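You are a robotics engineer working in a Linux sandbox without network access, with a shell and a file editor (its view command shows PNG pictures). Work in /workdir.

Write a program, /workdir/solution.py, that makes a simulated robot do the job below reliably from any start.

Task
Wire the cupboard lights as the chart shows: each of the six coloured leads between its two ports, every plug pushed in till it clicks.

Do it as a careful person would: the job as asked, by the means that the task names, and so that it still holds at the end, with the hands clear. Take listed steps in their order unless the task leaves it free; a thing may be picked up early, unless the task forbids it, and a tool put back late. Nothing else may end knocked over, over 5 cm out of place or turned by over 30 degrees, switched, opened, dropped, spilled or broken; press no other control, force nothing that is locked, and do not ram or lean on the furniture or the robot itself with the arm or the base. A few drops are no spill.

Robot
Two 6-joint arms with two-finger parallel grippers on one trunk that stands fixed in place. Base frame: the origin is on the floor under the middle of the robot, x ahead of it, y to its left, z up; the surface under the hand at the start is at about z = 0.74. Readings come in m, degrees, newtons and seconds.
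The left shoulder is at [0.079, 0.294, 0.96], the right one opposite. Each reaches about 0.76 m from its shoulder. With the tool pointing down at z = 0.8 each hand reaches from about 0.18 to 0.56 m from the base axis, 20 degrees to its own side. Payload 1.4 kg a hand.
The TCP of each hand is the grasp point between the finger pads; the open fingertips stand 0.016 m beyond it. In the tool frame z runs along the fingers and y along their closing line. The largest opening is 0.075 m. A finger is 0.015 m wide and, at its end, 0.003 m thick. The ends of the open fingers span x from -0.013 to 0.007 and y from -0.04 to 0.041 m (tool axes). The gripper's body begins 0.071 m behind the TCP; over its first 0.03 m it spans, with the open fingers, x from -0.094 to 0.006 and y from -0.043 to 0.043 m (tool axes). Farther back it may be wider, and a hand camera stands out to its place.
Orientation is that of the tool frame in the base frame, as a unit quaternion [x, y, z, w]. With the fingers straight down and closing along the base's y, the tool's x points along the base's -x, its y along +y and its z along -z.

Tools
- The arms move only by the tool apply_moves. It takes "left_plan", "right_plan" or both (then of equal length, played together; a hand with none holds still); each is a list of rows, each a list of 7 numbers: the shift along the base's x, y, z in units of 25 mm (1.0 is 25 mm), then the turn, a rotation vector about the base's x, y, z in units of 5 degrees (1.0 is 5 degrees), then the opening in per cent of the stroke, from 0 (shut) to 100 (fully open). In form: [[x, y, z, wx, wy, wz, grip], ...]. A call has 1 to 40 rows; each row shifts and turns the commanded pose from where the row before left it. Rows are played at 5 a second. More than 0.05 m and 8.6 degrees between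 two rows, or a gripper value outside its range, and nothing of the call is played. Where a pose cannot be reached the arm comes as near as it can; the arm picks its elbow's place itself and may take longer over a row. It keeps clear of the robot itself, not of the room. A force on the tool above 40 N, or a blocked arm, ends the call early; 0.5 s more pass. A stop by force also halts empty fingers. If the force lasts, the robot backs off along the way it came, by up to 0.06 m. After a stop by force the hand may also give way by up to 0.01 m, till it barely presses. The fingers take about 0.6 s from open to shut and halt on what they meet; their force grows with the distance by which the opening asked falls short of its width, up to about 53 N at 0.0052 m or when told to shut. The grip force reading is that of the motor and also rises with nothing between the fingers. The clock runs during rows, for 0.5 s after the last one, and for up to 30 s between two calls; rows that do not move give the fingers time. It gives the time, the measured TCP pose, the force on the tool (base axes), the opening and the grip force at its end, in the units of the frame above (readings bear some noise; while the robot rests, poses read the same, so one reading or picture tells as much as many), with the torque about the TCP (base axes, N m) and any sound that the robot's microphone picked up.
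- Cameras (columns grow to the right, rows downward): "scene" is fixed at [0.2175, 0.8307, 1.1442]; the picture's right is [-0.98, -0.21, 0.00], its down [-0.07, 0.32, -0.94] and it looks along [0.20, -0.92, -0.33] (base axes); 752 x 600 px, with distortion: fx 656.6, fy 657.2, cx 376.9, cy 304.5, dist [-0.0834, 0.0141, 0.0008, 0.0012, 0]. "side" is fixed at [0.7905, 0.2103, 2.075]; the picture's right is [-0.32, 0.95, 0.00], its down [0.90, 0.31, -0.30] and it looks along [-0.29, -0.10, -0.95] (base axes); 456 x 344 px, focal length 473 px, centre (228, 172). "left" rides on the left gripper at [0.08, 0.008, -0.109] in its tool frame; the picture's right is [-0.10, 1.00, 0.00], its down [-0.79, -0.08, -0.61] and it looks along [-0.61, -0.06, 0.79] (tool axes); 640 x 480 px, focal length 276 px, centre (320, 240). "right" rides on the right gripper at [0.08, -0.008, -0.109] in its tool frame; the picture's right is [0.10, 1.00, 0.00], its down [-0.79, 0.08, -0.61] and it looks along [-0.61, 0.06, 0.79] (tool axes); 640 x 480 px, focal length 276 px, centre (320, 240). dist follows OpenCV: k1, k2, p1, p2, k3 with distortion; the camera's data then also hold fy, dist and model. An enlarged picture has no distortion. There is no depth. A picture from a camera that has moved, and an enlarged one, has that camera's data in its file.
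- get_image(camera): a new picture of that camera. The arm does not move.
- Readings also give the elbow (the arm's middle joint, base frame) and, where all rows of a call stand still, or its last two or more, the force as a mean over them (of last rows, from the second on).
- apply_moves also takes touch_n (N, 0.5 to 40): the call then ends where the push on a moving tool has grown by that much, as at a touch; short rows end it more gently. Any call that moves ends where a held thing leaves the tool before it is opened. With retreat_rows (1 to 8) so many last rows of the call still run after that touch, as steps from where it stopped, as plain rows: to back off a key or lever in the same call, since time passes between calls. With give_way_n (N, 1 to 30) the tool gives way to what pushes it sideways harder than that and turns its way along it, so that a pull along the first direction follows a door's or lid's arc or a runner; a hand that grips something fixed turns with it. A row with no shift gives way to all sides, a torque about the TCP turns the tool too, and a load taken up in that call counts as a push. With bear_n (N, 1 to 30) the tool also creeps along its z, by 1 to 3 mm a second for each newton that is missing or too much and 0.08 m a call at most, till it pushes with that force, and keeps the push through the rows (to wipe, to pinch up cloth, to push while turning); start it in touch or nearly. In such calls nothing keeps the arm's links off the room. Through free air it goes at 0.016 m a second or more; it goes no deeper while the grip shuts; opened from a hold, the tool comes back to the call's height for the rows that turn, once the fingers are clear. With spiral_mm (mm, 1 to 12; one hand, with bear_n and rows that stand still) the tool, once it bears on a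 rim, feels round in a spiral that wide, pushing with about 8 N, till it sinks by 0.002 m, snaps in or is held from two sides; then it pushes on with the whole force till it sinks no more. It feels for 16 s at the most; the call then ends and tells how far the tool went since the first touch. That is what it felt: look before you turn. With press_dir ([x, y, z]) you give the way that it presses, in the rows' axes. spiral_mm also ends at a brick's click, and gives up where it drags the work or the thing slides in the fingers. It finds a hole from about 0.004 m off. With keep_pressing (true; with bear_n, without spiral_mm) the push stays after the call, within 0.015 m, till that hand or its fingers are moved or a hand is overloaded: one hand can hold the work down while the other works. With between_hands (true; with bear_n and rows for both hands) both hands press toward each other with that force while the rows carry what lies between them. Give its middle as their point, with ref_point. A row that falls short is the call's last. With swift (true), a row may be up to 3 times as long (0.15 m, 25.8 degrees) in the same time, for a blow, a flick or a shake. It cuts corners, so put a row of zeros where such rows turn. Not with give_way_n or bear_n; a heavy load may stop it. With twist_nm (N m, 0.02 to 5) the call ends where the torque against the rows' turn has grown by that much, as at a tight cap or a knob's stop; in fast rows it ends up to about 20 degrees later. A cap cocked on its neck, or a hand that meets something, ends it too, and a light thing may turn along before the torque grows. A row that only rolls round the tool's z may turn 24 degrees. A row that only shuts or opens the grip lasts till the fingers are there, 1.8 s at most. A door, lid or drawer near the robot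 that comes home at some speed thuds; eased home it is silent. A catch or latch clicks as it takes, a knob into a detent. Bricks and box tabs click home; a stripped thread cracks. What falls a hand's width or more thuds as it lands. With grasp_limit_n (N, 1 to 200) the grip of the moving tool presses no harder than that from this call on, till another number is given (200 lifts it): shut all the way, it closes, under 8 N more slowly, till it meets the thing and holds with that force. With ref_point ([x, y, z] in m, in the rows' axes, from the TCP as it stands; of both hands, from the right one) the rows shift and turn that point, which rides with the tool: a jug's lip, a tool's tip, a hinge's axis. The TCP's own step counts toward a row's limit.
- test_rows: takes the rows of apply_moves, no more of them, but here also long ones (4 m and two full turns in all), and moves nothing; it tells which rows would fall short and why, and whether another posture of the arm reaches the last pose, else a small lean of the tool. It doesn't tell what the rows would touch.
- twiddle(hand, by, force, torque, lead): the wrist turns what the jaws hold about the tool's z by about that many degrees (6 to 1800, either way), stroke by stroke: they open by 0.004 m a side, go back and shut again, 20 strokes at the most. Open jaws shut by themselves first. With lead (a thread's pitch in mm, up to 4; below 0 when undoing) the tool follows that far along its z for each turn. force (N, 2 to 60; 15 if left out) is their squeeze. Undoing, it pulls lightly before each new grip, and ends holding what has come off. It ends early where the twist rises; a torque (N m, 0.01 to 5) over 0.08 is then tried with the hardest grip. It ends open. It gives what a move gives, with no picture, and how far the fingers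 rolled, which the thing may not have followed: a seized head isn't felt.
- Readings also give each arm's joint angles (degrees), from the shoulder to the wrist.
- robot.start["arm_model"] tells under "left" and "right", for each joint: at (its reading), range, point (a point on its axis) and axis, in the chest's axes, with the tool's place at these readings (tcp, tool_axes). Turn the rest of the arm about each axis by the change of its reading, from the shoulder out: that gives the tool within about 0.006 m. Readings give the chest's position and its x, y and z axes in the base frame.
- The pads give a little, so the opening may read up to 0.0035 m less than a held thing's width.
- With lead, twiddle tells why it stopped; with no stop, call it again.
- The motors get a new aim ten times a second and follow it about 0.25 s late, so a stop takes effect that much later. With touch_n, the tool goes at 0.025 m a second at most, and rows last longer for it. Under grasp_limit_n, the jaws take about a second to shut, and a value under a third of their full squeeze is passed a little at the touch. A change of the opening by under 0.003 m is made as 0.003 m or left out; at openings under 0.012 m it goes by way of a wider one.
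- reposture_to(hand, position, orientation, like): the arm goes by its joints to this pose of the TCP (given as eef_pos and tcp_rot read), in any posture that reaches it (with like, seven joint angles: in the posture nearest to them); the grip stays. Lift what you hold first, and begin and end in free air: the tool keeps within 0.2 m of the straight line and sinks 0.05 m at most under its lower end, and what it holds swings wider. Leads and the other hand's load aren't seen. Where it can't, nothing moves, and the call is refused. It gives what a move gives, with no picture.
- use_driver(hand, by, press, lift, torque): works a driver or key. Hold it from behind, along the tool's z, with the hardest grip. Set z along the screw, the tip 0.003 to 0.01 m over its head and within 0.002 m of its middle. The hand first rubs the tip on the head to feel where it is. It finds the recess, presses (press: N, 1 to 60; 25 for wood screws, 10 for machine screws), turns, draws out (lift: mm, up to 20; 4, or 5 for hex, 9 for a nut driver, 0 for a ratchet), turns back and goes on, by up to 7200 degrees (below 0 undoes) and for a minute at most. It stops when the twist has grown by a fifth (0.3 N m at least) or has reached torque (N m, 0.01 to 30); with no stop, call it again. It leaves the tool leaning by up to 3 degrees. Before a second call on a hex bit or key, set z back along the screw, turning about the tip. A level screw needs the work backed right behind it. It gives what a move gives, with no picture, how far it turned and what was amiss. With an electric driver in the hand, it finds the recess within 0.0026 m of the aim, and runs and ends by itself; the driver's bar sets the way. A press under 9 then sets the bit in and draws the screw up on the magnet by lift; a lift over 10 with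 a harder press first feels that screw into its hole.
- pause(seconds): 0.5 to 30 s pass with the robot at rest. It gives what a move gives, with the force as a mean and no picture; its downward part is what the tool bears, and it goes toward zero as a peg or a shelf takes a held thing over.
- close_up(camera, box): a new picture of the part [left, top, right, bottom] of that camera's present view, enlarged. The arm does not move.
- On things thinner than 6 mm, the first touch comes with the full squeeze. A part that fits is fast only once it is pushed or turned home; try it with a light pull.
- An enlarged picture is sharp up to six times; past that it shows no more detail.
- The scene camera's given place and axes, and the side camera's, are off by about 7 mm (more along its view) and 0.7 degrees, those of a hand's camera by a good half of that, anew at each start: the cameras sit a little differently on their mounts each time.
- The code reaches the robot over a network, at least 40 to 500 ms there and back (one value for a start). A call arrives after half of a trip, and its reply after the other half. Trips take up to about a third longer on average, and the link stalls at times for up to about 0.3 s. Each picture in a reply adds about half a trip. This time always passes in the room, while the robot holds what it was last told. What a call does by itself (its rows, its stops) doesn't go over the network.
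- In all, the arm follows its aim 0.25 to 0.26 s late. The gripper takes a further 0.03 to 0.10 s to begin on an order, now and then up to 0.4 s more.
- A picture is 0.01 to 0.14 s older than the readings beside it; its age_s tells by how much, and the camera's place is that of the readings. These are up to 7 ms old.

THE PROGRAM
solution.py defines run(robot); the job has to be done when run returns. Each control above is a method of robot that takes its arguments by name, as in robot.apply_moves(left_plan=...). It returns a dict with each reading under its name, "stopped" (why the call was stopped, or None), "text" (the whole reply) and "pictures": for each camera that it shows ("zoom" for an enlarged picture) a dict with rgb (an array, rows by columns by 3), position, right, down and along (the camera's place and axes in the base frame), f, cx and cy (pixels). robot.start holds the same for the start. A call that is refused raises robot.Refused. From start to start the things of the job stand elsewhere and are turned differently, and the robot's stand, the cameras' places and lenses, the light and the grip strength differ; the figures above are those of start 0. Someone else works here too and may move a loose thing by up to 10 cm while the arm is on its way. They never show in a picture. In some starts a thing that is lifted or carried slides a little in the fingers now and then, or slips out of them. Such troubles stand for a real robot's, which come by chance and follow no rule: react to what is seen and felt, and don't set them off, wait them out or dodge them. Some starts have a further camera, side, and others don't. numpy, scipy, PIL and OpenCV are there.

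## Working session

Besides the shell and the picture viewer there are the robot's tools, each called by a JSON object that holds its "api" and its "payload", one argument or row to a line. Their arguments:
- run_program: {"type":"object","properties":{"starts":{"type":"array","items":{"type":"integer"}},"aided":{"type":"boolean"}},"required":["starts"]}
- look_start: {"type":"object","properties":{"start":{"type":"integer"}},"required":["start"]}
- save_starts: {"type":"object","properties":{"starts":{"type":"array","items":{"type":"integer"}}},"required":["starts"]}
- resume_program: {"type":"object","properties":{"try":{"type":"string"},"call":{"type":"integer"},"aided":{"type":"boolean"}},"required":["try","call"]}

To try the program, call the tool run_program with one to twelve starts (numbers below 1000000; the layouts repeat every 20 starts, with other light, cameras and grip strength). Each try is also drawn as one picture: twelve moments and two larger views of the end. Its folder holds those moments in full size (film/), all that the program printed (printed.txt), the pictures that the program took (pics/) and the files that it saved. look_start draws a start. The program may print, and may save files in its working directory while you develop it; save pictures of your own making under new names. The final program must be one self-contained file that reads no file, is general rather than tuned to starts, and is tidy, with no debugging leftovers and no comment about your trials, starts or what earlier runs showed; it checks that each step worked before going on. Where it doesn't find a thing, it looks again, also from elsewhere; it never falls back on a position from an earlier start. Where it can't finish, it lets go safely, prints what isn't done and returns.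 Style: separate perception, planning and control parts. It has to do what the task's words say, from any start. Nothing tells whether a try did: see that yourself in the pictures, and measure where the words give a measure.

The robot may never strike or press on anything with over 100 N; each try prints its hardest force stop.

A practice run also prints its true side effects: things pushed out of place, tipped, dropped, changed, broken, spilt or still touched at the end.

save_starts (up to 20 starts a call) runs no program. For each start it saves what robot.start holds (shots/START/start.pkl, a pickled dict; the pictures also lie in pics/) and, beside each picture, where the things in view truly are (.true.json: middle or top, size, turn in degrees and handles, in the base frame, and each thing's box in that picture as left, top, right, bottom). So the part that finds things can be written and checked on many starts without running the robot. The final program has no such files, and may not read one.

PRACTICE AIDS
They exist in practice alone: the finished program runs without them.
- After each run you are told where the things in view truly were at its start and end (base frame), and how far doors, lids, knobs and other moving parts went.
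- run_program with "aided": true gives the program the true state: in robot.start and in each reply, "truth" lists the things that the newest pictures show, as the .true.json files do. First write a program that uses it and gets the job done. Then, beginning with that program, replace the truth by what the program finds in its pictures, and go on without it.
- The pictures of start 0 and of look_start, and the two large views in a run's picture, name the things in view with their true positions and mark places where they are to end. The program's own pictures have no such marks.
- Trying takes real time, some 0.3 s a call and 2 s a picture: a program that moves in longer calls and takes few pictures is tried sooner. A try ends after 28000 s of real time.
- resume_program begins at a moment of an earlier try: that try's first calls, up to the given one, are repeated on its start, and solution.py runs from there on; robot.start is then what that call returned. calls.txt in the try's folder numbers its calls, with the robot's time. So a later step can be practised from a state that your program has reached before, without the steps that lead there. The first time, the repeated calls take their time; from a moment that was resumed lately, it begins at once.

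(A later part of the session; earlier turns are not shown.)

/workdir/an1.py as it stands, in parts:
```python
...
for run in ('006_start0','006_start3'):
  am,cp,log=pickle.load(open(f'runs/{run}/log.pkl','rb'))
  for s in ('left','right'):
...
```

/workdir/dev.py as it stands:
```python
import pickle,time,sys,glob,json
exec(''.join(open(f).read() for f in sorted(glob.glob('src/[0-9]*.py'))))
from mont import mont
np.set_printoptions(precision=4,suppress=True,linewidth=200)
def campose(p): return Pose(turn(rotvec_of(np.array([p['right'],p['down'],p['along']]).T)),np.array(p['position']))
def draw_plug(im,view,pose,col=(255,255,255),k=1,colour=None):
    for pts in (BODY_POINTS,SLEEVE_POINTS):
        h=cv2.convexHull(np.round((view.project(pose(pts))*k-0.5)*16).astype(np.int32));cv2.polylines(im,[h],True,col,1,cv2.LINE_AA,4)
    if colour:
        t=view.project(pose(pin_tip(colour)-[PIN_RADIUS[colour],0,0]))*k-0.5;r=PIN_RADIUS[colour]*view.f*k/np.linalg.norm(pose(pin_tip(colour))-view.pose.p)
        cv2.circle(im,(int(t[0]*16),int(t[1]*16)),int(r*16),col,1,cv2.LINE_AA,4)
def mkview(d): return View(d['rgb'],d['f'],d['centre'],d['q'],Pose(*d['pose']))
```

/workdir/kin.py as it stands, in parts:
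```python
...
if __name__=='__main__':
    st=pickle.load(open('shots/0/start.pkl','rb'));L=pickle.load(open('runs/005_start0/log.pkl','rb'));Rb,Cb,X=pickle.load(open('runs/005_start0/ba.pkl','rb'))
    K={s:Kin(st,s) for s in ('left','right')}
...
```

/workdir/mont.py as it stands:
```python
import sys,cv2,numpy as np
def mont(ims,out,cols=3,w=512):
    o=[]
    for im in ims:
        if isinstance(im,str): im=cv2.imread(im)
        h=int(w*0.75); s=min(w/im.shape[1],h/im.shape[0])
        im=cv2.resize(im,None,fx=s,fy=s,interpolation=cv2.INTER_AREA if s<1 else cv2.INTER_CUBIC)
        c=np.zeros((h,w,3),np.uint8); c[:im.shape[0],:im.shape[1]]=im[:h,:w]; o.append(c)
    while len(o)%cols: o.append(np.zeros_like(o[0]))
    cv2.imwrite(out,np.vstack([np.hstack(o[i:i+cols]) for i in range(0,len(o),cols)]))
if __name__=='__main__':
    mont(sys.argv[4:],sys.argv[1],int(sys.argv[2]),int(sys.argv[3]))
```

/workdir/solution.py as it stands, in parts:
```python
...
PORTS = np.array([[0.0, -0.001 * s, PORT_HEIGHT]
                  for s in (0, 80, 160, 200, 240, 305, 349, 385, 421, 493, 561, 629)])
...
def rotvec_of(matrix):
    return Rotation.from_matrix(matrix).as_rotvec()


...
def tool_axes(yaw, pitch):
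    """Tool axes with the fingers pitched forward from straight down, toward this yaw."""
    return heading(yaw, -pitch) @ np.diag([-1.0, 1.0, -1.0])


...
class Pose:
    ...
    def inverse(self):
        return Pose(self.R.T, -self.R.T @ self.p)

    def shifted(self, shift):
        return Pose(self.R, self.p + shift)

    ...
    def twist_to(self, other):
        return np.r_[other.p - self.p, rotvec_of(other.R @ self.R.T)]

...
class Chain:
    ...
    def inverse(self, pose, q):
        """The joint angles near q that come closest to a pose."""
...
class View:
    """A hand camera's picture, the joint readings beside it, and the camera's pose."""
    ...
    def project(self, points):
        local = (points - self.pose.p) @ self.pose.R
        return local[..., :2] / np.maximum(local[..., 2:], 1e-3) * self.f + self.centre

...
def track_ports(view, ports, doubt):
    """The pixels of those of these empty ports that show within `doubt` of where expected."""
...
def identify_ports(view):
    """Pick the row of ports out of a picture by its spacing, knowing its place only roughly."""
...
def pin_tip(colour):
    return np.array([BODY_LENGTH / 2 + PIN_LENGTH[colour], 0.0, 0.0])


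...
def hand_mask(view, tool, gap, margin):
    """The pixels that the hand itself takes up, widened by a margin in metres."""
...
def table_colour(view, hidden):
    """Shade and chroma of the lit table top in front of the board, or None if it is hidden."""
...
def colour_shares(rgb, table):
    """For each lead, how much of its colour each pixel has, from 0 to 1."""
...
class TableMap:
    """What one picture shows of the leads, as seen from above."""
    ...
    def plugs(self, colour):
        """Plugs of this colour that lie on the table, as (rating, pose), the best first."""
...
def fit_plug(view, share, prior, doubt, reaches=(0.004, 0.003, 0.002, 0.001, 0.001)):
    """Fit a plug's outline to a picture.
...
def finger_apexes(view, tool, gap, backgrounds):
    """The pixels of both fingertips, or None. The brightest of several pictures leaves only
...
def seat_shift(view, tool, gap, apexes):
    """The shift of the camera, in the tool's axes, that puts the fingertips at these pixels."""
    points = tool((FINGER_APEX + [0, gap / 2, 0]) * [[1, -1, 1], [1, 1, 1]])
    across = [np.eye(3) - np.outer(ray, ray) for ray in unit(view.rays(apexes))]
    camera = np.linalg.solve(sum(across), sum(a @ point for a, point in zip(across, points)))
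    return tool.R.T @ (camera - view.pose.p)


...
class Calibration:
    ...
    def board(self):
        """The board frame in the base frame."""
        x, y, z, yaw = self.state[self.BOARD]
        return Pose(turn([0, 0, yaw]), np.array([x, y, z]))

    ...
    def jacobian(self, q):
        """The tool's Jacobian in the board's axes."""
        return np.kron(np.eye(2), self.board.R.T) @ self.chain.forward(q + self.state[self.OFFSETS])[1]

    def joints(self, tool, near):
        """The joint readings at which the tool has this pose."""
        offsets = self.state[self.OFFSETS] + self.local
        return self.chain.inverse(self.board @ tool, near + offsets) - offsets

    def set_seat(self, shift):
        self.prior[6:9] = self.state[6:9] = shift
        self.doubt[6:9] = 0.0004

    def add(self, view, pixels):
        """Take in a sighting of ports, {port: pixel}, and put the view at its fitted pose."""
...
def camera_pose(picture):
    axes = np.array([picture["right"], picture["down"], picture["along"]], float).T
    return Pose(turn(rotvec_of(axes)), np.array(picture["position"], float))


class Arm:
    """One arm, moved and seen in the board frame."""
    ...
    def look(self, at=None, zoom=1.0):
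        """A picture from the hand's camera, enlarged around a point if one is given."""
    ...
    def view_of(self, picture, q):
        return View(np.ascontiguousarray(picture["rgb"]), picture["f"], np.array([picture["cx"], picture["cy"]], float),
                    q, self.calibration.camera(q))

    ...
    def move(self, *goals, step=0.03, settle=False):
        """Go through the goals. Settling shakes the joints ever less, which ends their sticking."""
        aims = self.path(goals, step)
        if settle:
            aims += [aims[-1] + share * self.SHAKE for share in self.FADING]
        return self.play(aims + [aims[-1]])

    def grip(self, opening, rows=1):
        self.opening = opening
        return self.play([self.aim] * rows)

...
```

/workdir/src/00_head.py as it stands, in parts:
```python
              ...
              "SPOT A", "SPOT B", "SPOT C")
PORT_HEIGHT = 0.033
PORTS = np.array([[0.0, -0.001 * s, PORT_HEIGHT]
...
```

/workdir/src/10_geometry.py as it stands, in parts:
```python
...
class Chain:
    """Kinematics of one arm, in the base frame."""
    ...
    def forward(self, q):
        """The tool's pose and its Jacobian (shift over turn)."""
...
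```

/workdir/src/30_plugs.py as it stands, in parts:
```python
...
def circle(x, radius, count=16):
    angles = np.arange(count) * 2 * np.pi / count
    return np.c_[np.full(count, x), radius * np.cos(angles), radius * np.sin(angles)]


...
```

```bash
cd /workdir && cat > exp_common.py <<'EOF'

import pickle
LOG=[]
np.set_printoptions(precision=4,suppress=True,linewidth=200)
def keep(tag,**kw): LOG.append(dict(tag=tag,**{k:(dict(v.__dict__,pose=(v.pose.R,v.pose.p)) if isinstance(v,View) else (v.R,v.p) if isinstance(v,Pose) else v) for k,v in kw.items()}))
_play=Arm.play
def play(self,aims,**o):
    q0=self.q.copy();r=_play(self,aims,**o);s=self.side
    keep('call',side=s,aims=np.array(aims),q0=q0,q=self.q.copy(),F=self.reply[s+'_ft_force'],T=self.reply[s+'_ft_torque'],text=self.reply['text'],gap=self.gap,tool=self.tool)
    return r
Arm.play=play
def survey(arm):
    cal=arm.calibration;views=[arm.view_of(arm.robot.start['pictures'][arm.side],arm.q)]
    mid=-0.3145;sg=arm.sign
    for i,(x,y,z,yaw,pitch) in enumerate(((-.14,.10,.13,0,45),(-.13,-.04,.13,-10,45),(-.08,.05,.09,15,40),(-.07,.22,.08,0,30),(-.09,.15,.16,-20,15),(-.17,.2,.11,-10,30))):
        arm.move(Pose(tool_axes(yaw*sg,pitch),np.array([x,mid+sg*y,z])))
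        cal.local[:]=0
        v=arm.look();views.append(v)
        px=track_ports(v,range(12),0.012) if cal.sightings else identify_ports(v)
        if px: cal.add(v,px);keep('survey',v=v,px=px,side=arm.side)
    print('ring seat',cal.state[6:9]*1e3)
    tool=cal.tool(v.q);ap=finger_apexes(v,tool,0.075,[w.rgb for w in views]);sh=cal.state[6:9]+seat_shift(v,tool,0.075,ap);print('finger seat',sh*1e3)
    cal.set_seat(sh);cal.add(v,px);print(np.degrees(cal.state[:6]),cal.state[12:])
def extra(arm): return [l for l in arm.reply['text'].split('\n') if l and not l.startswith(('left','right','chest','time'))] or ''
def scene_zoom(robot,cal,pt):
    sc=robot.start['pictures']['scene'];sv=View(sc['rgb'],sc['f'],np.array([sc['cx'],sc['cy']]),None,camera_pose(sc));c=sv.project(cal.board(pt));box=[int(c[0]-63),int(c[1]-50),int(c[0]+63),int(c[1]+50)]
    keep('scene',rgb=robot.close_up(camera='scene',box=box)['pictures']['zoom']['rgb'])
def run(robot):
    try: main(robot)
    finally: pickle.dump(LOG,open('log.pkl','wb'))
EOF
cat > tail_exp.py <<'EOF'
K=np.array([80,80,80,10.5,10.5,10.5])
DB=np.radians([0.17,0.75,0.5,0.45,0.3,0.3])
def servo(arm,g,n=2):
    cal=arm.calibration
    for k in range(n):
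        q=cal.joints(g,arm.q);e=q-arm.q;a=q+np.sign(e)*DB*np.clip(np.abs(e)/np.radians(.1),0,1)
        arm.play([(arm.aim+a)/2,a,a])
def main(robot):
    L,R=Arm(robot,'left'),Arm(robot,'right')
    R.move(Pose(tool_axes(0,0),np.array([-.28,-.6,.25])))
    survey(L);arm=L;cal=arm.calibration
    for colour,idx,port,pitch in (('blue',0,4,35),('red',0,1,35),('black',1,2,35)):
        arm.opening=0
        arm.move(Pose(tool_axes(0,0),np.array([-.18,-.17,.2])));v=arm.look()
        hid=hand_mask(v,arm.tool,0,0.003);tc=table_colour(v,hid);m=TableMap(v,hid,tc)
        pl=sorted(m.plugs(colour)[:2],key=lambda a:-a[1].p[1])[idx][1]
        def grasp(pl): 
            Rt=tool_axes(pl.yaw,pitch);return Pose(Rt,pl([-0.004,0,0])*[1,1,0]+[0,0,0.001]-Rt@[0.002,0,0.016])
        arm.opening=0.034
        g=grasp(pl);arm.move(g.shifted([0,0,.06]),g.shifted([0,0,.022]),settle=True)
        v=arm.look();px=track_ports(v,range(12),0.005)
        if px: cal.add(v,px)
        v=arm.look(pl.p,4);p2,sup=fit_plug(v,colour_shares(v.rgb,tc)[colour],pl,np.array([.004,.004,1e-4,.01,.01,.2]));print(colour,'plug',p2.p,p2.yaw,sup,(p2.p-pl.p)*1e3)
        keep('hover',v=v,plug=p2,colour=colour,tool=arm.tool,tc=tc)
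        g=grasp(p2);arm.move(g.shifted([0,0,.005]),step=0.005);servo(arm,g)
        arm.grip(0,2);held=arm.tool.inverse()@p2;print('gap',arm.gap,'held',held.p*1e3)
        held=Pose(tool_axes(0,pitch).T,held.p*[1,0,1])
        def refit(tag):
            nonlocal held
            v=arm.look((arm.tool@held).p,4);pr=arm.tool@held
            p,sup=fit_plug(v,colour_shares(v.rgb,tc)[colour],pr,np.array([.002,.001,.001,.02,.06,.03]),reaches=(.002,.0015,.001,.001))
            keep(tag,v=v,plug=p,prior=pr,colour=colour,tool=arm.tool,tc=tc);t=pr.twist_to(p);print(tag,'refit',(t[:3]*1e3).round(1),np.degrees(t[3:]).round(1),round(sup,2),'tip',((p(pin_tip(colour))-PORTS[port])*1e3).round(1))
            return arm.tool.inverse()@p
        def ports():
            v=arm.look();px=track_ports(v,range(12),0.005);t0=arm.tool
            if len(px)>2: cal.add(v,px)
            print('ports',list(px),(t0.twist_to(arm.tool)[:3]*1e3).round(1));keep('wide',v=v,px=px)
        def show(tag):
            p=arm.tool@held;print(tag,'tip',((p(pin_tip(colour))-PORTS[port])*1e3).round(1),np.degrees(rotvec_of(p.R)).round(1),'lag',np.degrees(arm.q-arm.aim).round(1),'F',arm.reply[arm.side+'_ft_force'],arm.reply['stopped'] or '',extra(arm))
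        refit('shut')
        arm.move(g.shifted([0,0,.04]),step=0.01)
        seat=Pose(np.eye(3),PORTS[port]-pin_tip(colour))
        def goal(d,y=0,z=0): return seat.shifted([d,y,z])@held.inverse()
        arm.move(goal(-.03).shifted([0,0,.005]),goal(-.012),step=0.015,settle=True);show('front')
        ports();held=refit('front')
        servo(arm,goal(-.005),2);show('near')
        def loaded(d,F,y=0,z=0):
            q=cal.joints(goal(d,y,z),arm.q);J=cal.jacobian(q);r=(goal(d,y,z)@held)(pin_tip(colour))-goal(d,y,z).p
            f=np.array([F,0,0]);return q+J.T@np.r_[f,np.cross(r,f)]/K
        servo(arm,goal(0),1);show('touch')
        a=loaded(0,3);arm.play([a+s*arm.SHAKE*0.7 for s in (0,1,-1,-.9,.8,.7,-.6,-.5,.4,0,0)]);show('press3')
        ports();refit('press3');scene_zoom(robot,cal,PORTS[port]+[-.02,0,0])
        tip=lambda:(arm.tool@held)(pin_tip(colour))-PORTS[port]
        x0=min(tip()[0],0.003)
        for rad in (1.5,2.5,3.5,4.5):
            if tip()[0]>0.0045: break
            qs=[loaded(x0,3,rad*1e-3*np.cos(t),rad*1e-3*np.sin(t)) for t in np.arange(10)*np.pi/4]
            arm.play([b+np.sign(b-a)*DB for a,b in zip(qs,qs[1:])]);show('ring %.1f'%rad)
        if tip()[0]>0.0045:
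            for F in (6,10,14,18,22,26,30):
                t=tip();a=loaded(.008,F,t[1],t[2]);ok=arm.play([(a+arm.aim)/2,a,a]);show('push %d'%F)
                if 'click' in arm.reply['text'] or not ok: break
        ports();refit('in');scene_zoom(robot,cal,PORTS[port]+[-.02,0,0])
        t=tip();a=loaded(min(t[0],0.01),0,t[1],t[2]);arm.play([(a+arm.aim)/2,a,a]);show('relax')
        arm.grip(0.026,2);t=arm.tool;arm.move(t.shifted([-.005,0,.03]),t.shifted([-.03,0,.08]),step=.01)
        scene_zoom(robot,cal,PORTS[port]+[-.02,0,0])
EOF
cat src/[0-9]*.py exp_common.py tail_exp.py > solution.py && python -c "import solution"
```

```text
(no output)
```

{"api": "run_program", "payload": {
  "starts": [0]
}}

```text
start 0: the program ran to its end; ended at 153 s after 109 calls; force stops 0; side effects: none; picture: runs/008_start0/film.png
truly, at the start (base frame, m): red lead middle [0.323, 0.278, 0.743]; red plug middle [0.424, 0.331, 0.746], turned -77.0 degrees; red plug middle [0.437, 0.273, 0.746], turned -77.0 degrees; black lead middle [0.36, 0.193, 0.744]; black plug middle [0.471, 0.224, 0.746], turned -88.0 degrees; black plug middle [0.473, 0.164, 0.747], turned -93.0 degrees; blue lead middle [0.35, 0.129, 0.744]; blue plug middle [0.46, 0.086, 0.746], turned -121.0 degrees; blue plug middle [0.42, 0.047, 0.746], turned -123.0 degrees; yellow lead middle [0.328, -0.052, 0.743]; yellow plug middle [0.437, -0.021, 0.746], turned -89.0 degrees; yellow plug middle [0.438, -0.081, 0.746], turned -89.0 degrees; green lead middle [0.263, -0.192, 0.744]; green plug middle [0.349, -0.117, 0.746], turned -64.0 degrees; green plug middle [0.375, -0.172, 0.747], turned -66.0 degrees; purple lead middle [0.298, -0.241, 0.743]
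truly, at the end (base frame, m): red lead middle [0.404, 0.249, 0.75]; red plug middle [0.519, 0.255, 0.774], turned -91.0 degrees; red plug middle [0.498, 0.267, 0.746], turned -62.0 degrees; black lead middle [0.399, 0.16, 0.751]; black plug middle [0.518, 0.175, 0.775], turned -90.0 degrees; black plug middle [0.5, 0.161, 0.747], turned -73.0 degrees; blue lead middle [0.392, 0.098, 0.748]; blue plug middle [0.519, 0.095, 0.774], turned -90.0 degrees; blue plug middle [0.454, 0.01, 0.746], turned -120.0 degrees; yellow lead middle [0.328, -0.052, 0.743]; yellow plug middle [0.437, -0.021, 0.746], turned -89.0 degrees; yellow plug middle [0.438, -0.081, 0.746], turned -89.0 degrees; green lead middle [0.263, -0.192, 0.744]; green plug middle [0.349, -0.117, 0.746], turned -64.0 degrees; green plug middle [0.375, -0.172, 0.747], turned -66.0 degrees; purple lead middle [0.298, -0.241, 0.743]
6.   1.7 -2.5] [-0.   0.7  0.2] lag [-0.4  1.1 -0.9  1.2 -0.4  0.1] F [3.7, -0.1, -1.6]  
touch tip [-1.1 -0.4 -0.5] [-0.2  0.2 -0.3] lag [-0.3 -0.8  0.6  0.5 -0.5  0.2] F [-5.3, 0.3, 2.7]  
press3 tip [0.6 1.5 0.1] [-0.1  0.1  0. ] lag [-0.1  0.5  0.7  3.9 -0.5 -0.1] F [-4.9, 0.7, 0.5]  
ports [0, 2, 3] [-1.2 -1.1 -0.6]
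press3 refit [ 0.9  0.3 -0.1] [-0.1 -0.1 -0.2] 0.64 tip [ 0.4  0.3 -0.2]
ring 1.5 tip [-0.4 -0.6 -0.3] [-0.4  0.4 -0.3] lag [-0.1  1.5  0.9  3.7 -1.1 -0.3] F [-1.3, 0.4, -1.2]  
ring 2.5 tip [ 0.4  0.5 -0.4] [-0.3  0.4 -0.3] lag [-0.1  1.7  0.7  3.6 -1.  -0.3] F [-2.8, -0.9, -4.4]  
ring 3.5 tip [ 0.4  0.  -0.4] [-0.4  0.3 -0.3] lag [ 0.   1.8  0.9  3.3 -1.  -0.2] F [0.5, -0.2, -2.1]  
ring 4.5 tip [0.6 0.6 0.1] [-0.5  0.2 -0.3] lag [-0.   1.9  1.   3.  -1.1 -0.2] F [3.8, 0.1, -6.7]  
ports [0, 2, 3, 5] [-0.2 -0.5 -0.4]
in refit [ 0.8  0.2 -0.2] [-0.1 -0.6  0.3] 0.64 tip [ 0.9  0.4 -0.2]
relax tip [-0.7 -0.1 -1.3] [-0.4  0.6 -0.5] lag [-0.3  0.1 -0.3  0.7 -0.9 -0.3] F [0.4, -0.9, -1.1]  
black plug [-0.0765 -0.1111  0.0065] 0.7901810984833969 0.5303030303030303 [ 1.4813  2.8644 -0.0017]
gap 0.012 held [-4.6702 -0.1623 14.1525]
shut refit [-0.3  0.7 -0.4] [-0.1  0.7  0.1] 0.25 tip [-48.9  50.4 -27. ]
front tip [-12.4   1.5  -2.4] [-0.1  0.3  0.1] lag [-0.3  0.3 -0.   0.  -0.3 -0. ] F [-0.6, -0.3, -1.3]  
ports [0, 2, 3, 5, 6, 7] [-0.5 -0.9 -0.6]
front refit [ 0.6 -0.2  0.2] [-0.1  2.6  0.2] 0.19 tip [-12.3   0.5  -3.6]
near tip [-4.4 -0.2 -0.2] [-0.3  0.1 -0.1] lag [-0.3  0.8 -0.7  0.6 -0.7 -0.3] F [0.2, -0.4, -1.0]  
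touch tip [-1.2  1.1  0.3] [ 0.   0.2 -0.1] lag [-0.  -1.   0.7 -0.2 -0.5  0.1] F [-5.3, 1.0, 2.5]  
press3 tip [0.1 0.9 1.1] [-0.2  0.3 -0.1] lag [-0.   0.2  0.6  4.2 -1.2 -0.1] F [-4.2, 1.0, -0.1]  
ports [0, 3, 5, 6, 7] [-1.  -1.  -0.5]
press3 refit [-0.6  0.1 -0.4] [-0.  -0.8 -0. ] 0.02 tip [-1.6  0.1  1.1]
ring 1.5 tip [-0.1 -0.1  0.6] [-0.4  0.2 -0.2] lag [ 0.   1.4  0.9  3.4 -1.5 -0.3] F [-6.9, 1.6, -1.5]  
ring 2.5 tip [ 0.1 -0.   0.6] [-0.4  0.2 -0.2] lag [ 0.1  1.5  0.8  3.3 -1.4 -0.2] F [-6.1, 1.1, -2.0]  
ring 3.5 tip [ 0.  -0.1  1.4] [-0.3  0.3 -0.1] lag [ 0.2  1.6  0.6  3.6 -1.3 -0.1] F [2.4, -1.2, -5.2]  
ring 4.5 tip [0.3 0.1 1. ] [-0.3  0.3 -0.3] lag [ 0.2  1.8  0.5  3.4 -1.4 -0.2] F [-2.8, -0.6, -2.7]  
ports [0, 3, 5, 6, 7] [-0.4 -0.1  0.1]
in refit [-0.8  0.1 -0.5] [-0.  -1.1 -0. ] 0.02 tip [-1.1  0.   1. ]
relax tip [-1.3 -0.7  0.2] [-0.2  0.6 -0.4] lag [-0.1  0.  -0.2  0.6 -0.6 -0.2] F [-3.3, 1.1, 1.1]
```

```bash
cd /workdir && head -42 runs/008_start0/printed.txt | cut -c1-200; cat > an8.py <<'EOF'
from dev import *
run=sys.argv[1]
LOG=pickle.load(open(f'runs/{run}/log.pkl','rb'))
ims=[]
for d in LOG:
    if d['tag'] in('hover','shut','front','press3','in'):
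        v=mkview(d['v']);im=v.rgb[...,::-1].copy();im=np.clip((im/255.)**0.6*255,0,255).astype(np.uint8);draw_plug(im,v,Pose(*d['plug']),colour=d['colour']);cv2.putText(im,d['tag'],(5,25),0,0.8,(0,255,255),2)
        for P in PORTS:
            c=v.project(P+0.003*np.c_[np.zeros(24),np.cos(np.arange(24)*np.pi/12),np.sin(np.arange(24)*np.pi/12)]);cv2.polylines(im,[np.round((c-.5)*16).astype(np.int32)],True,(0,255,0),1,cv2.LINE_AA,4)
        ims.append(im)
    if d['tag']=='scene': ims.append(d['rgb'][...,::-1].copy())
for i in range(0,len(ims),8): mont(ims[i:i+8],f'v/a{i//8}.png',4,480)
EOF
python an8.py 008_start0
```

```text
ring seat [ 3.229   1.7371 -8.2319]
finger seat [-0.898   0.6425 -5.1095]
[ 0.0032  0.3038  0.0939 -2.7949 -1.5548 -1.1445] [ 0.5533  0.3297  0.7371 -0.0097]
blue plug [-0.0846 -0.2469  0.0065] -30.78079409668127 0.4925373134328358 [ 2.353   2.0676 -0.0024]
gap 0.012 held [-4.2595  0.4595 13.909 ]
shut refit [ 0.6 -0.7 -0.4] [ 2.6  3.9 -0.8] 0.65 tip [-63.4 -21.1 -28.6]
front tip [-13.4   0.7  -3.6] [ 0.2  0.4 -0. ] lag [-0.   0.4  0.   0.  -0.1 -0. ] F [2.8, -1.6, -1.3]  
ports [1, 2, 3, 4, 5, 6, 7, 8] [-0.1 -1.3 -0.4]
front refit [ 0.9 -0.4 -0.5] [ 0.2  3.4 -0.2] 0.64 tip [-12.8  -1.5  -5.5]
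near tip [-6.4 -0.4 -3.5] [-0.   0.4 -0.1] lag [ 0.   1.1 -0.4  0.5 -0.6  0.3] F [4.0, -1.8, -0.8]  
touch tip [-1.8  0.1 -2.7] [ 0.2  0.6 -0.2] lag [ 0.2 -0.5  0.3  0.  -0.4  0.3] F [-3.6, 2.0, 0.6]  
press3 tip [ 0.7  0.7 -0.6] [ 0.4 -0.   0.1] lag [ 0.5  0.6  0.5  3.5 -0.7 -0.1] F [-4.2, 1.6, 0.1]  
ports [1, 2, 3, 5, 6, 7, 8] [-1.3 -1.2 -0.3]
press3 refit [ 1.5  0.  -0.3] [-0.1 -1.7 -0.2] 0.74 tip [ 0.8 -0.5 -0.2]
ring 1.5 tip [-0.4 -0.6 -0.4] [ 0.1  0.1 -0. ] lag [ 0.5  1.5  0.8  3.  -1.2 -0.2] F [-2.3, -1.1, -2.9]  
ring 2.5 tip [-0.4 -0.5 -0.4] [-0.2  0.2 -0.3] lag [ 0.4  1.6  0.8  2.9 -1.7 -0.3] F [0.7, -2.2, -2.5]  
ring 3.5 tip [ 0.  -0.4 -0.2] [-0.5  0.3 -0.4] lag [ 0.2  1.7  0.7  2.8 -2.1 -0.3] F [0.5, -1.6, -4.9]  
ring 4.5 tip [-0.1 -0.5  0. ] [-0.9  0.1 -0.3] lag [ 0.3  1.7  1.1  2.1 -2.2 -0. ] F [3.5, -1.8, -6.6]  
ports [1, 2, 3, 5, 6, 7, 8] [-0.1 -0.  -0.8]
in refit [ 1.1  0.  -0.2] [ 0.  -1.9 -0.1] 0.78 tip [ 0.9 -0.5 -0.1]
relax tip [-1.7 -2.5 -1.8] [-0.5  0.5 -0.5] lag [-0.  -0.   0.   0.2 -0.9 -0. ] F [-3.4, 1.0, -0.4]  
red plug [-0.1198 -0.0037  0.0065] 10.471151378366027 0.5909090909090909 [ 2.155   2.3331 -0.0078]
gap 0.012 held [-4.139   0.8649 13.9276]
shut refit [ 0.7 -0.2 -0.4] [-0.6  4.6 -0.6] 0.51 tip [-95.7  79.3 -28.4]
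front tip [-13.    2.2  -2.5] [-0.   0.6  0.2] lag [-0.3  0.4 -0.3  0.6 -0.2 -0.1] F [0.7, 0.5, -0.5]  
ports [0, 1, 2, 3, 5] [-0.5  0.8 -0.3]
front refit [ 0.9 -0.  -0.6] [-0.   4.   0.3] 0.71 tip [-12.7   3.5  -4.5]
near tip [-6.   1.7 -2.5] [-0.   0.7  0.2] lag [-0.4  1.1 -0.9  1.2 -0.4  0.1] F [3.7, -0.1, -1.6]  
touch tip [-1.1 -0.4 -0.5] [-0.2  0.2 -0.3] lag [-0.3 -0.8  0.6  0.5 -0.5  0.2] F [-5.3, 0.3, 2.7]  
press3 tip [0.6 1.5 0.1] [-0.1  0.1  0. ] lag [-0.1  0.5  0.7  3.9 -0.5 -0.1] F [-4.9, 0.7, 0.5]  
ports [0, 2, 3] [-1.2 -1.1 -0.6]
press3 refit [ 0.9  0.3 -0.1] [-0.1 -0.1 -0.2] 0.64 tip [ 0.4  0.3 -0.2]
ring 1.5 tip [-0.4 -0.6 -0.3] [-0.4  0.4 -0.3] lag [-0.1  1.5  0.9  3.7 -1.1 -0.3] F [-1.3, 0.4, -1.2]  
ring 2.5 tip [ 0.4  0.5 -0.4] [-0.3  0.4 -0.3] lag [-0.1  1.7  0.7  3.6 -1.  -0.3] F [-2.8, -0.9, -4.4]  
ring 3.5 tip [ 0.4  0.  -0.4] [-0.4  0.3 -0.3] lag [ 0.   1.8  0.9  3.3 -1.  -0.2] F [0.5, -0.2, -2.1]  
ring 4.5 tip [0.6 0.6 0.1] [-0.5  0.2 -0.3] lag [-0.   1.9  1.   3.  -1.1 -0.2] F [3.8, 0.1, -6.7]  
ports [0, 2, 3, 5] [-0.2 -0.5 -0.4]
in refit [ 0.8  0.2 -0.2] [-0.1 -0.6  0.3] 0.64 tip [ 0.9  0.4 -0.2]
relax tip [-0.7 -0.1 -1.3] [-0.4  0.6 -0.5] lag [-0.3  0.1 -0.3  0.7 -0.9 -0.3] F [0.4, -0.9, -1.1]  
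black plug [-0.0765 -0.1111  0.0065] 0.7901810984833969 0.5303030303030303 [ 1.4813  2.8644 -0.0017]
gap 0.012 held [-4.6702 -0.1623 14.1525]
shut refit [-0.3  0.7 -0.4] [-0.1  0.7  0.1] 0.25 tip [-48.9  50.4 -27. ]
```

View /workdir/v/a0.png

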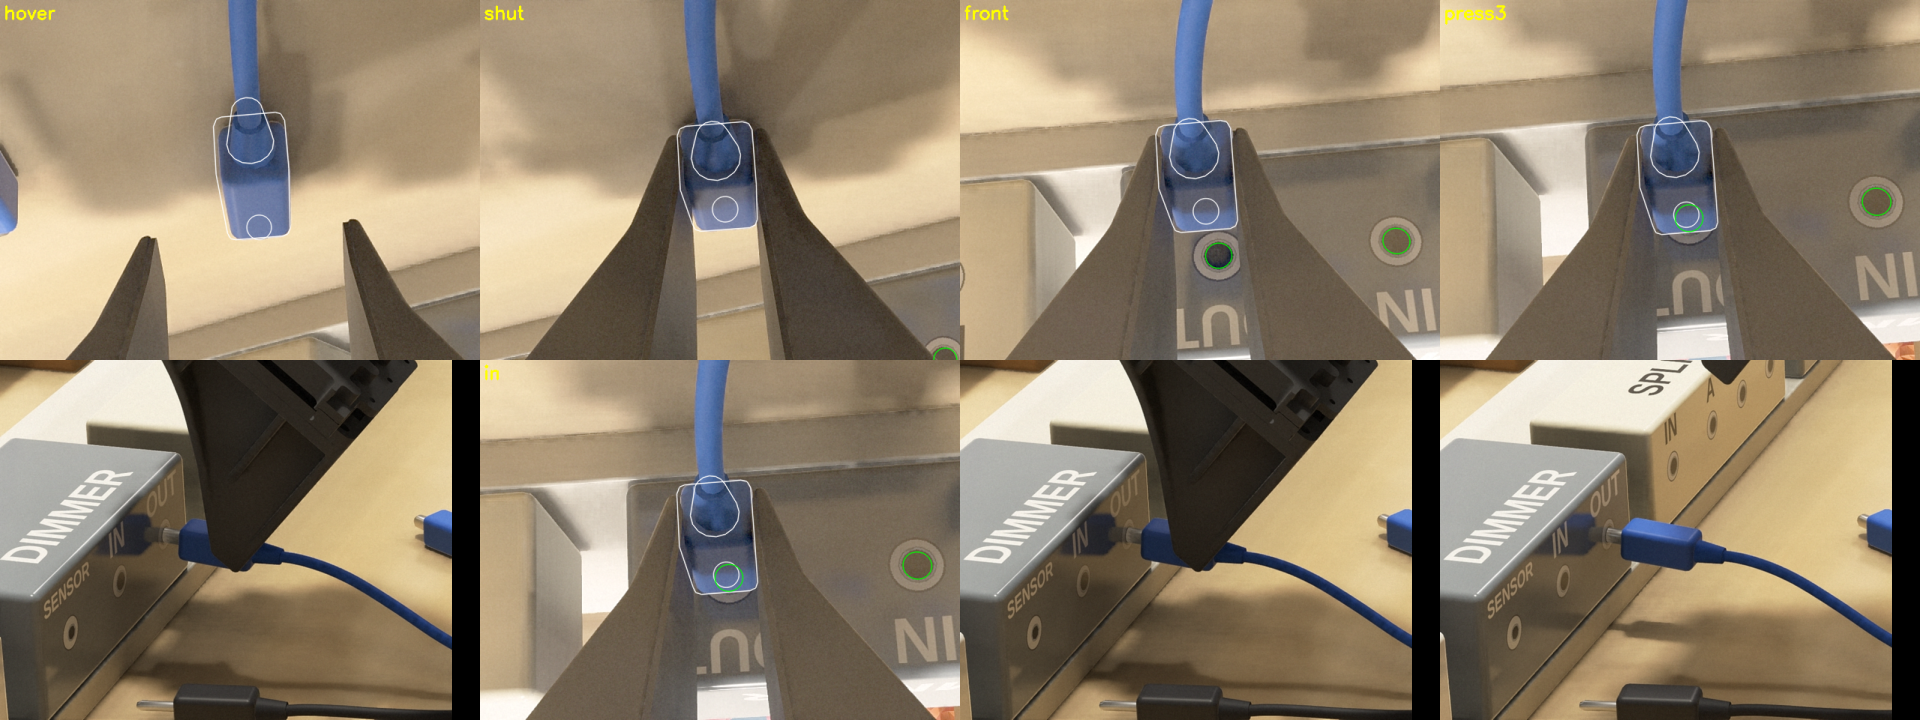

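View /workdir/v/a2.png

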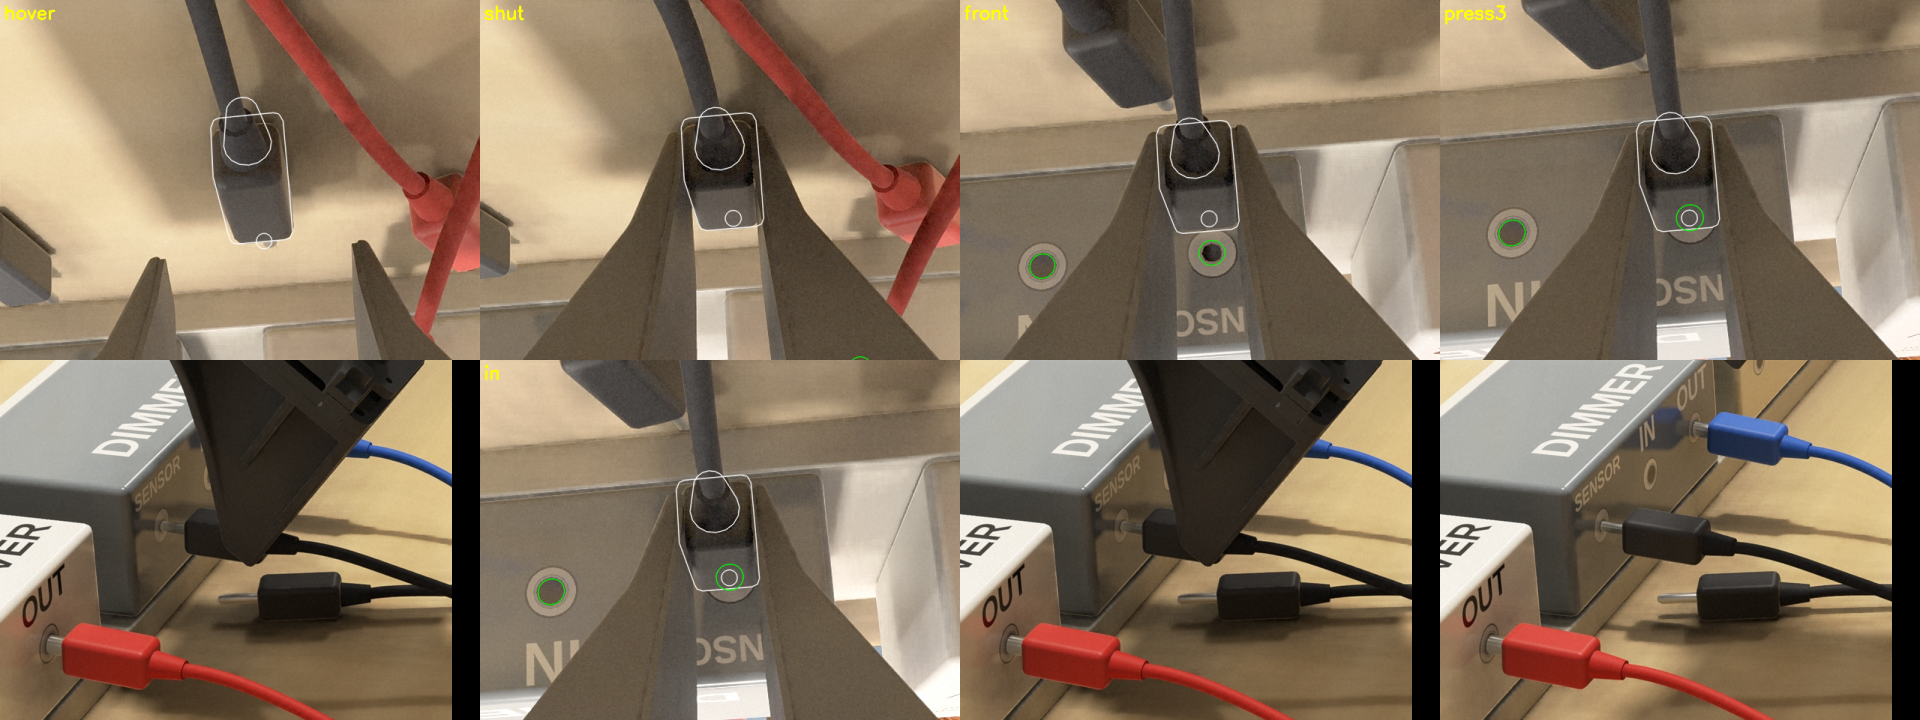

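```bash
cd /workdir && cat > an9.py <<'EOF'
from dev import *
st=pickle.load(open('shots/0/start.pkl','rb'))
ch=Chain(st,'left')
X=[];Y=[]
for run in sys.argv[1:]:
  LOG=pickle.load(open(f'runs/{run}/log.pkl','rb'))
  for d in LOG:
    if d['tag']=='call' and d['side']=='left':
        T,J=ch.forward(d['q']);tau=J.T@np.r_[d['F'],d['T']];X.append(d['q']-d['aims'][-1]);Y.append(tau)
X=np.array(X);Y=np.array(Y)
import matplotlib;matplotlib.use('Agg');import matplotlib.pyplot as plt
fig,ax=plt.subplots(2,3,figsize=(15,8))
for j in range(6):
    a=ax.flat[j];a.plot(np.degrees(X[:,j]),Y[:,j],'.');k=np.polyfit(X[:,j],Y[:,j],1);a.set_title('j%d K=%.1f off %.2f'%(j+1,*k));a.grid()
plt.tight_layout();plt.savefig('v/k.png',dpi=70)
print(np.degrees(ch.limits))
EOF
python an9.py 008_start0
```

```text
Traceback (most recent call last):
  File "/workdir/an9.py", line 11, in <module>
    import matplotlib;matplotlib.use('Agg');import matplotlib.pyplot as plt
    ^^^^^^^^^^^^^^^^^
ModuleNotFoundError: No module named 'matplotlib'
```

```bash
cd /workdir && cat > plot.py <<'EOF'
import cv2,numpy as np
def scatter(series,title,w=480,h=360):
    im=np.full((h,w,3),255,np.uint8);xs=np.concatenate([s[0] for s in series]);ys=np.concatenate([s[1] for s in series])
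    x0,x1,y0,y1=xs.min(),xs.max()+1e-9,ys.min(),ys.max()+1e-9
    f=lambda x,y:(int(45+(x-x0)/(x1-x0)*(w-60)),int(h-25-(y-y0)/(y1-y0)*(h-55)))
    for v in np.linspace(x0,x1,5): cv2.line(im,f(v,y0),f(v,y1),(225,225,225));cv2.putText(im,'%.2f'%v,(f(v,y0)[0]-20,h-6),0,.4,(0,0,0))
    for v in np.linspace(y0,y1,5): cv2.line(im,f(x0,v),f(x1,v),(225,225,225));cv2.putText(im,'%.2f'%v,(0,f(x0,v)[1]),0,.4,(0,0,0))
    if x0<0<x1: cv2.line(im,f(0,y0),f(0,y1),(150,150,150))
    if y0<0<y1: cv2.line(im,f(x0,0),f(x1,0),(150,150,150))
    for s,c in zip(series,((200,0,0),(0,0,220),(0,150,0),(0,150,200),(150,0,150),(0,0,0))*9):
        for x,y in zip(s[0],s[1]): cv2.circle(im,f(x,y),2,c,-1)
    cv2.putText(im,title,(50,18),0,.55,(0,0,0));return im
EOF
python - <<'EOF'
s=open('/workdir/an9.py').read()
s=s[:s.index('import matplotlib')]+'''from plot import scatter
ims=[]
for j in range(6):
    k=np.polyfit(X[:,j],Y[:,j],1);ims.append(scatter([(np.degrees(X[:,j]),Y[:,j])],'j%d K=%.1f off %.2f'%(j+1,*k)))
mont(ims,'v/k.png',3,480)
print(np.degrees(ch.limits))
'''
open('/workdir/an9.py','w').write(s)
EOF
python an9.py 008_start0
```

```text
[[-148.  173.]
 [ -88.  118.]
 [   2.  175.]
 [ -88.   88.]
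 [   2.  178.]
 [-118.  118.]]
```

View /workdir/v/k.png

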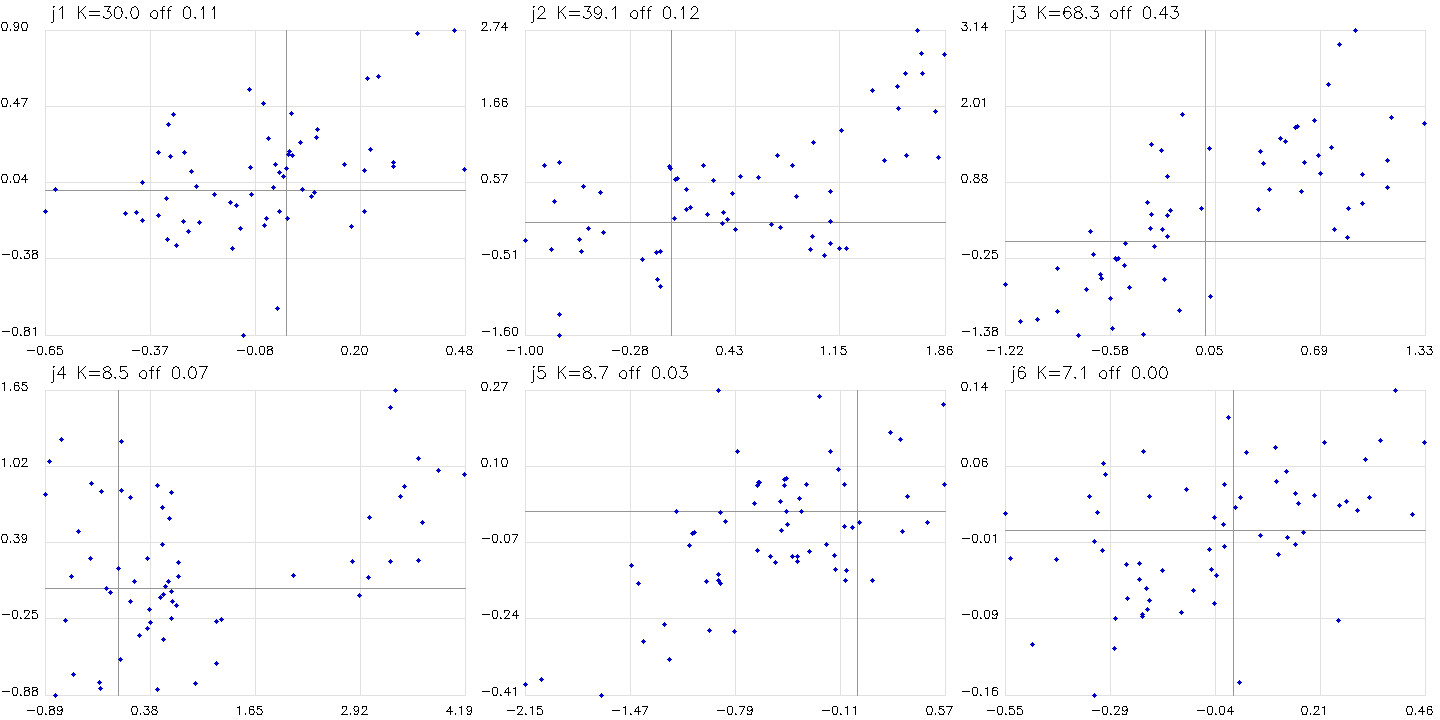

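```bash
cd /workdir && sed -i 's/^PORT_HEIGHT = 0.033/PORT_HEIGHT = 0.0345/' src/00_head.py && python - <<'EOF'
s=open('/workdir/tail_exp.py').read()
s=s.replace("(('blue',0,4,35),('red',0,1,35),('black',1,2,35))","(('black',0,0,35),('blue',1,5,35),('red',1,3,35))")
s=s.replace("pl=sorted(m.plugs(colour)[:2],key=lambda a:-a[1].p[1])[idx][1]","pl=sorted([a for a in m.plugs(colour) if abs(a[1].yaw)<60][:2],key=lambda a:-a[1].p[1])[idx][1]")
a=s.index("        ports();refit('press3')");b=s.index("        ports();refit('in')")
s=s[:a]+'''        tip=lambda:(arm.tool@held)(pin_tip(colour))-PORTS[port]
        t=tip()
        for F in (6,9,12,15,18,21,24,27,30):
            a=loaded(min(tip()[0]+0.002,0.012),F,t[1],t[2]);ok=arm.play([(a+arm.aim)/2,a,a]);show('push %d'%F)
            if 'click' in arm.reply['text'] or not ok: break
'''+s[b:]
open('/workdir/tail_exp.py','w').write(s)
EOF
cat src/[0-9]*.py exp_common.py tail_exp.py > solution.py && python -c "import solution"
```

```text
(no output)
```

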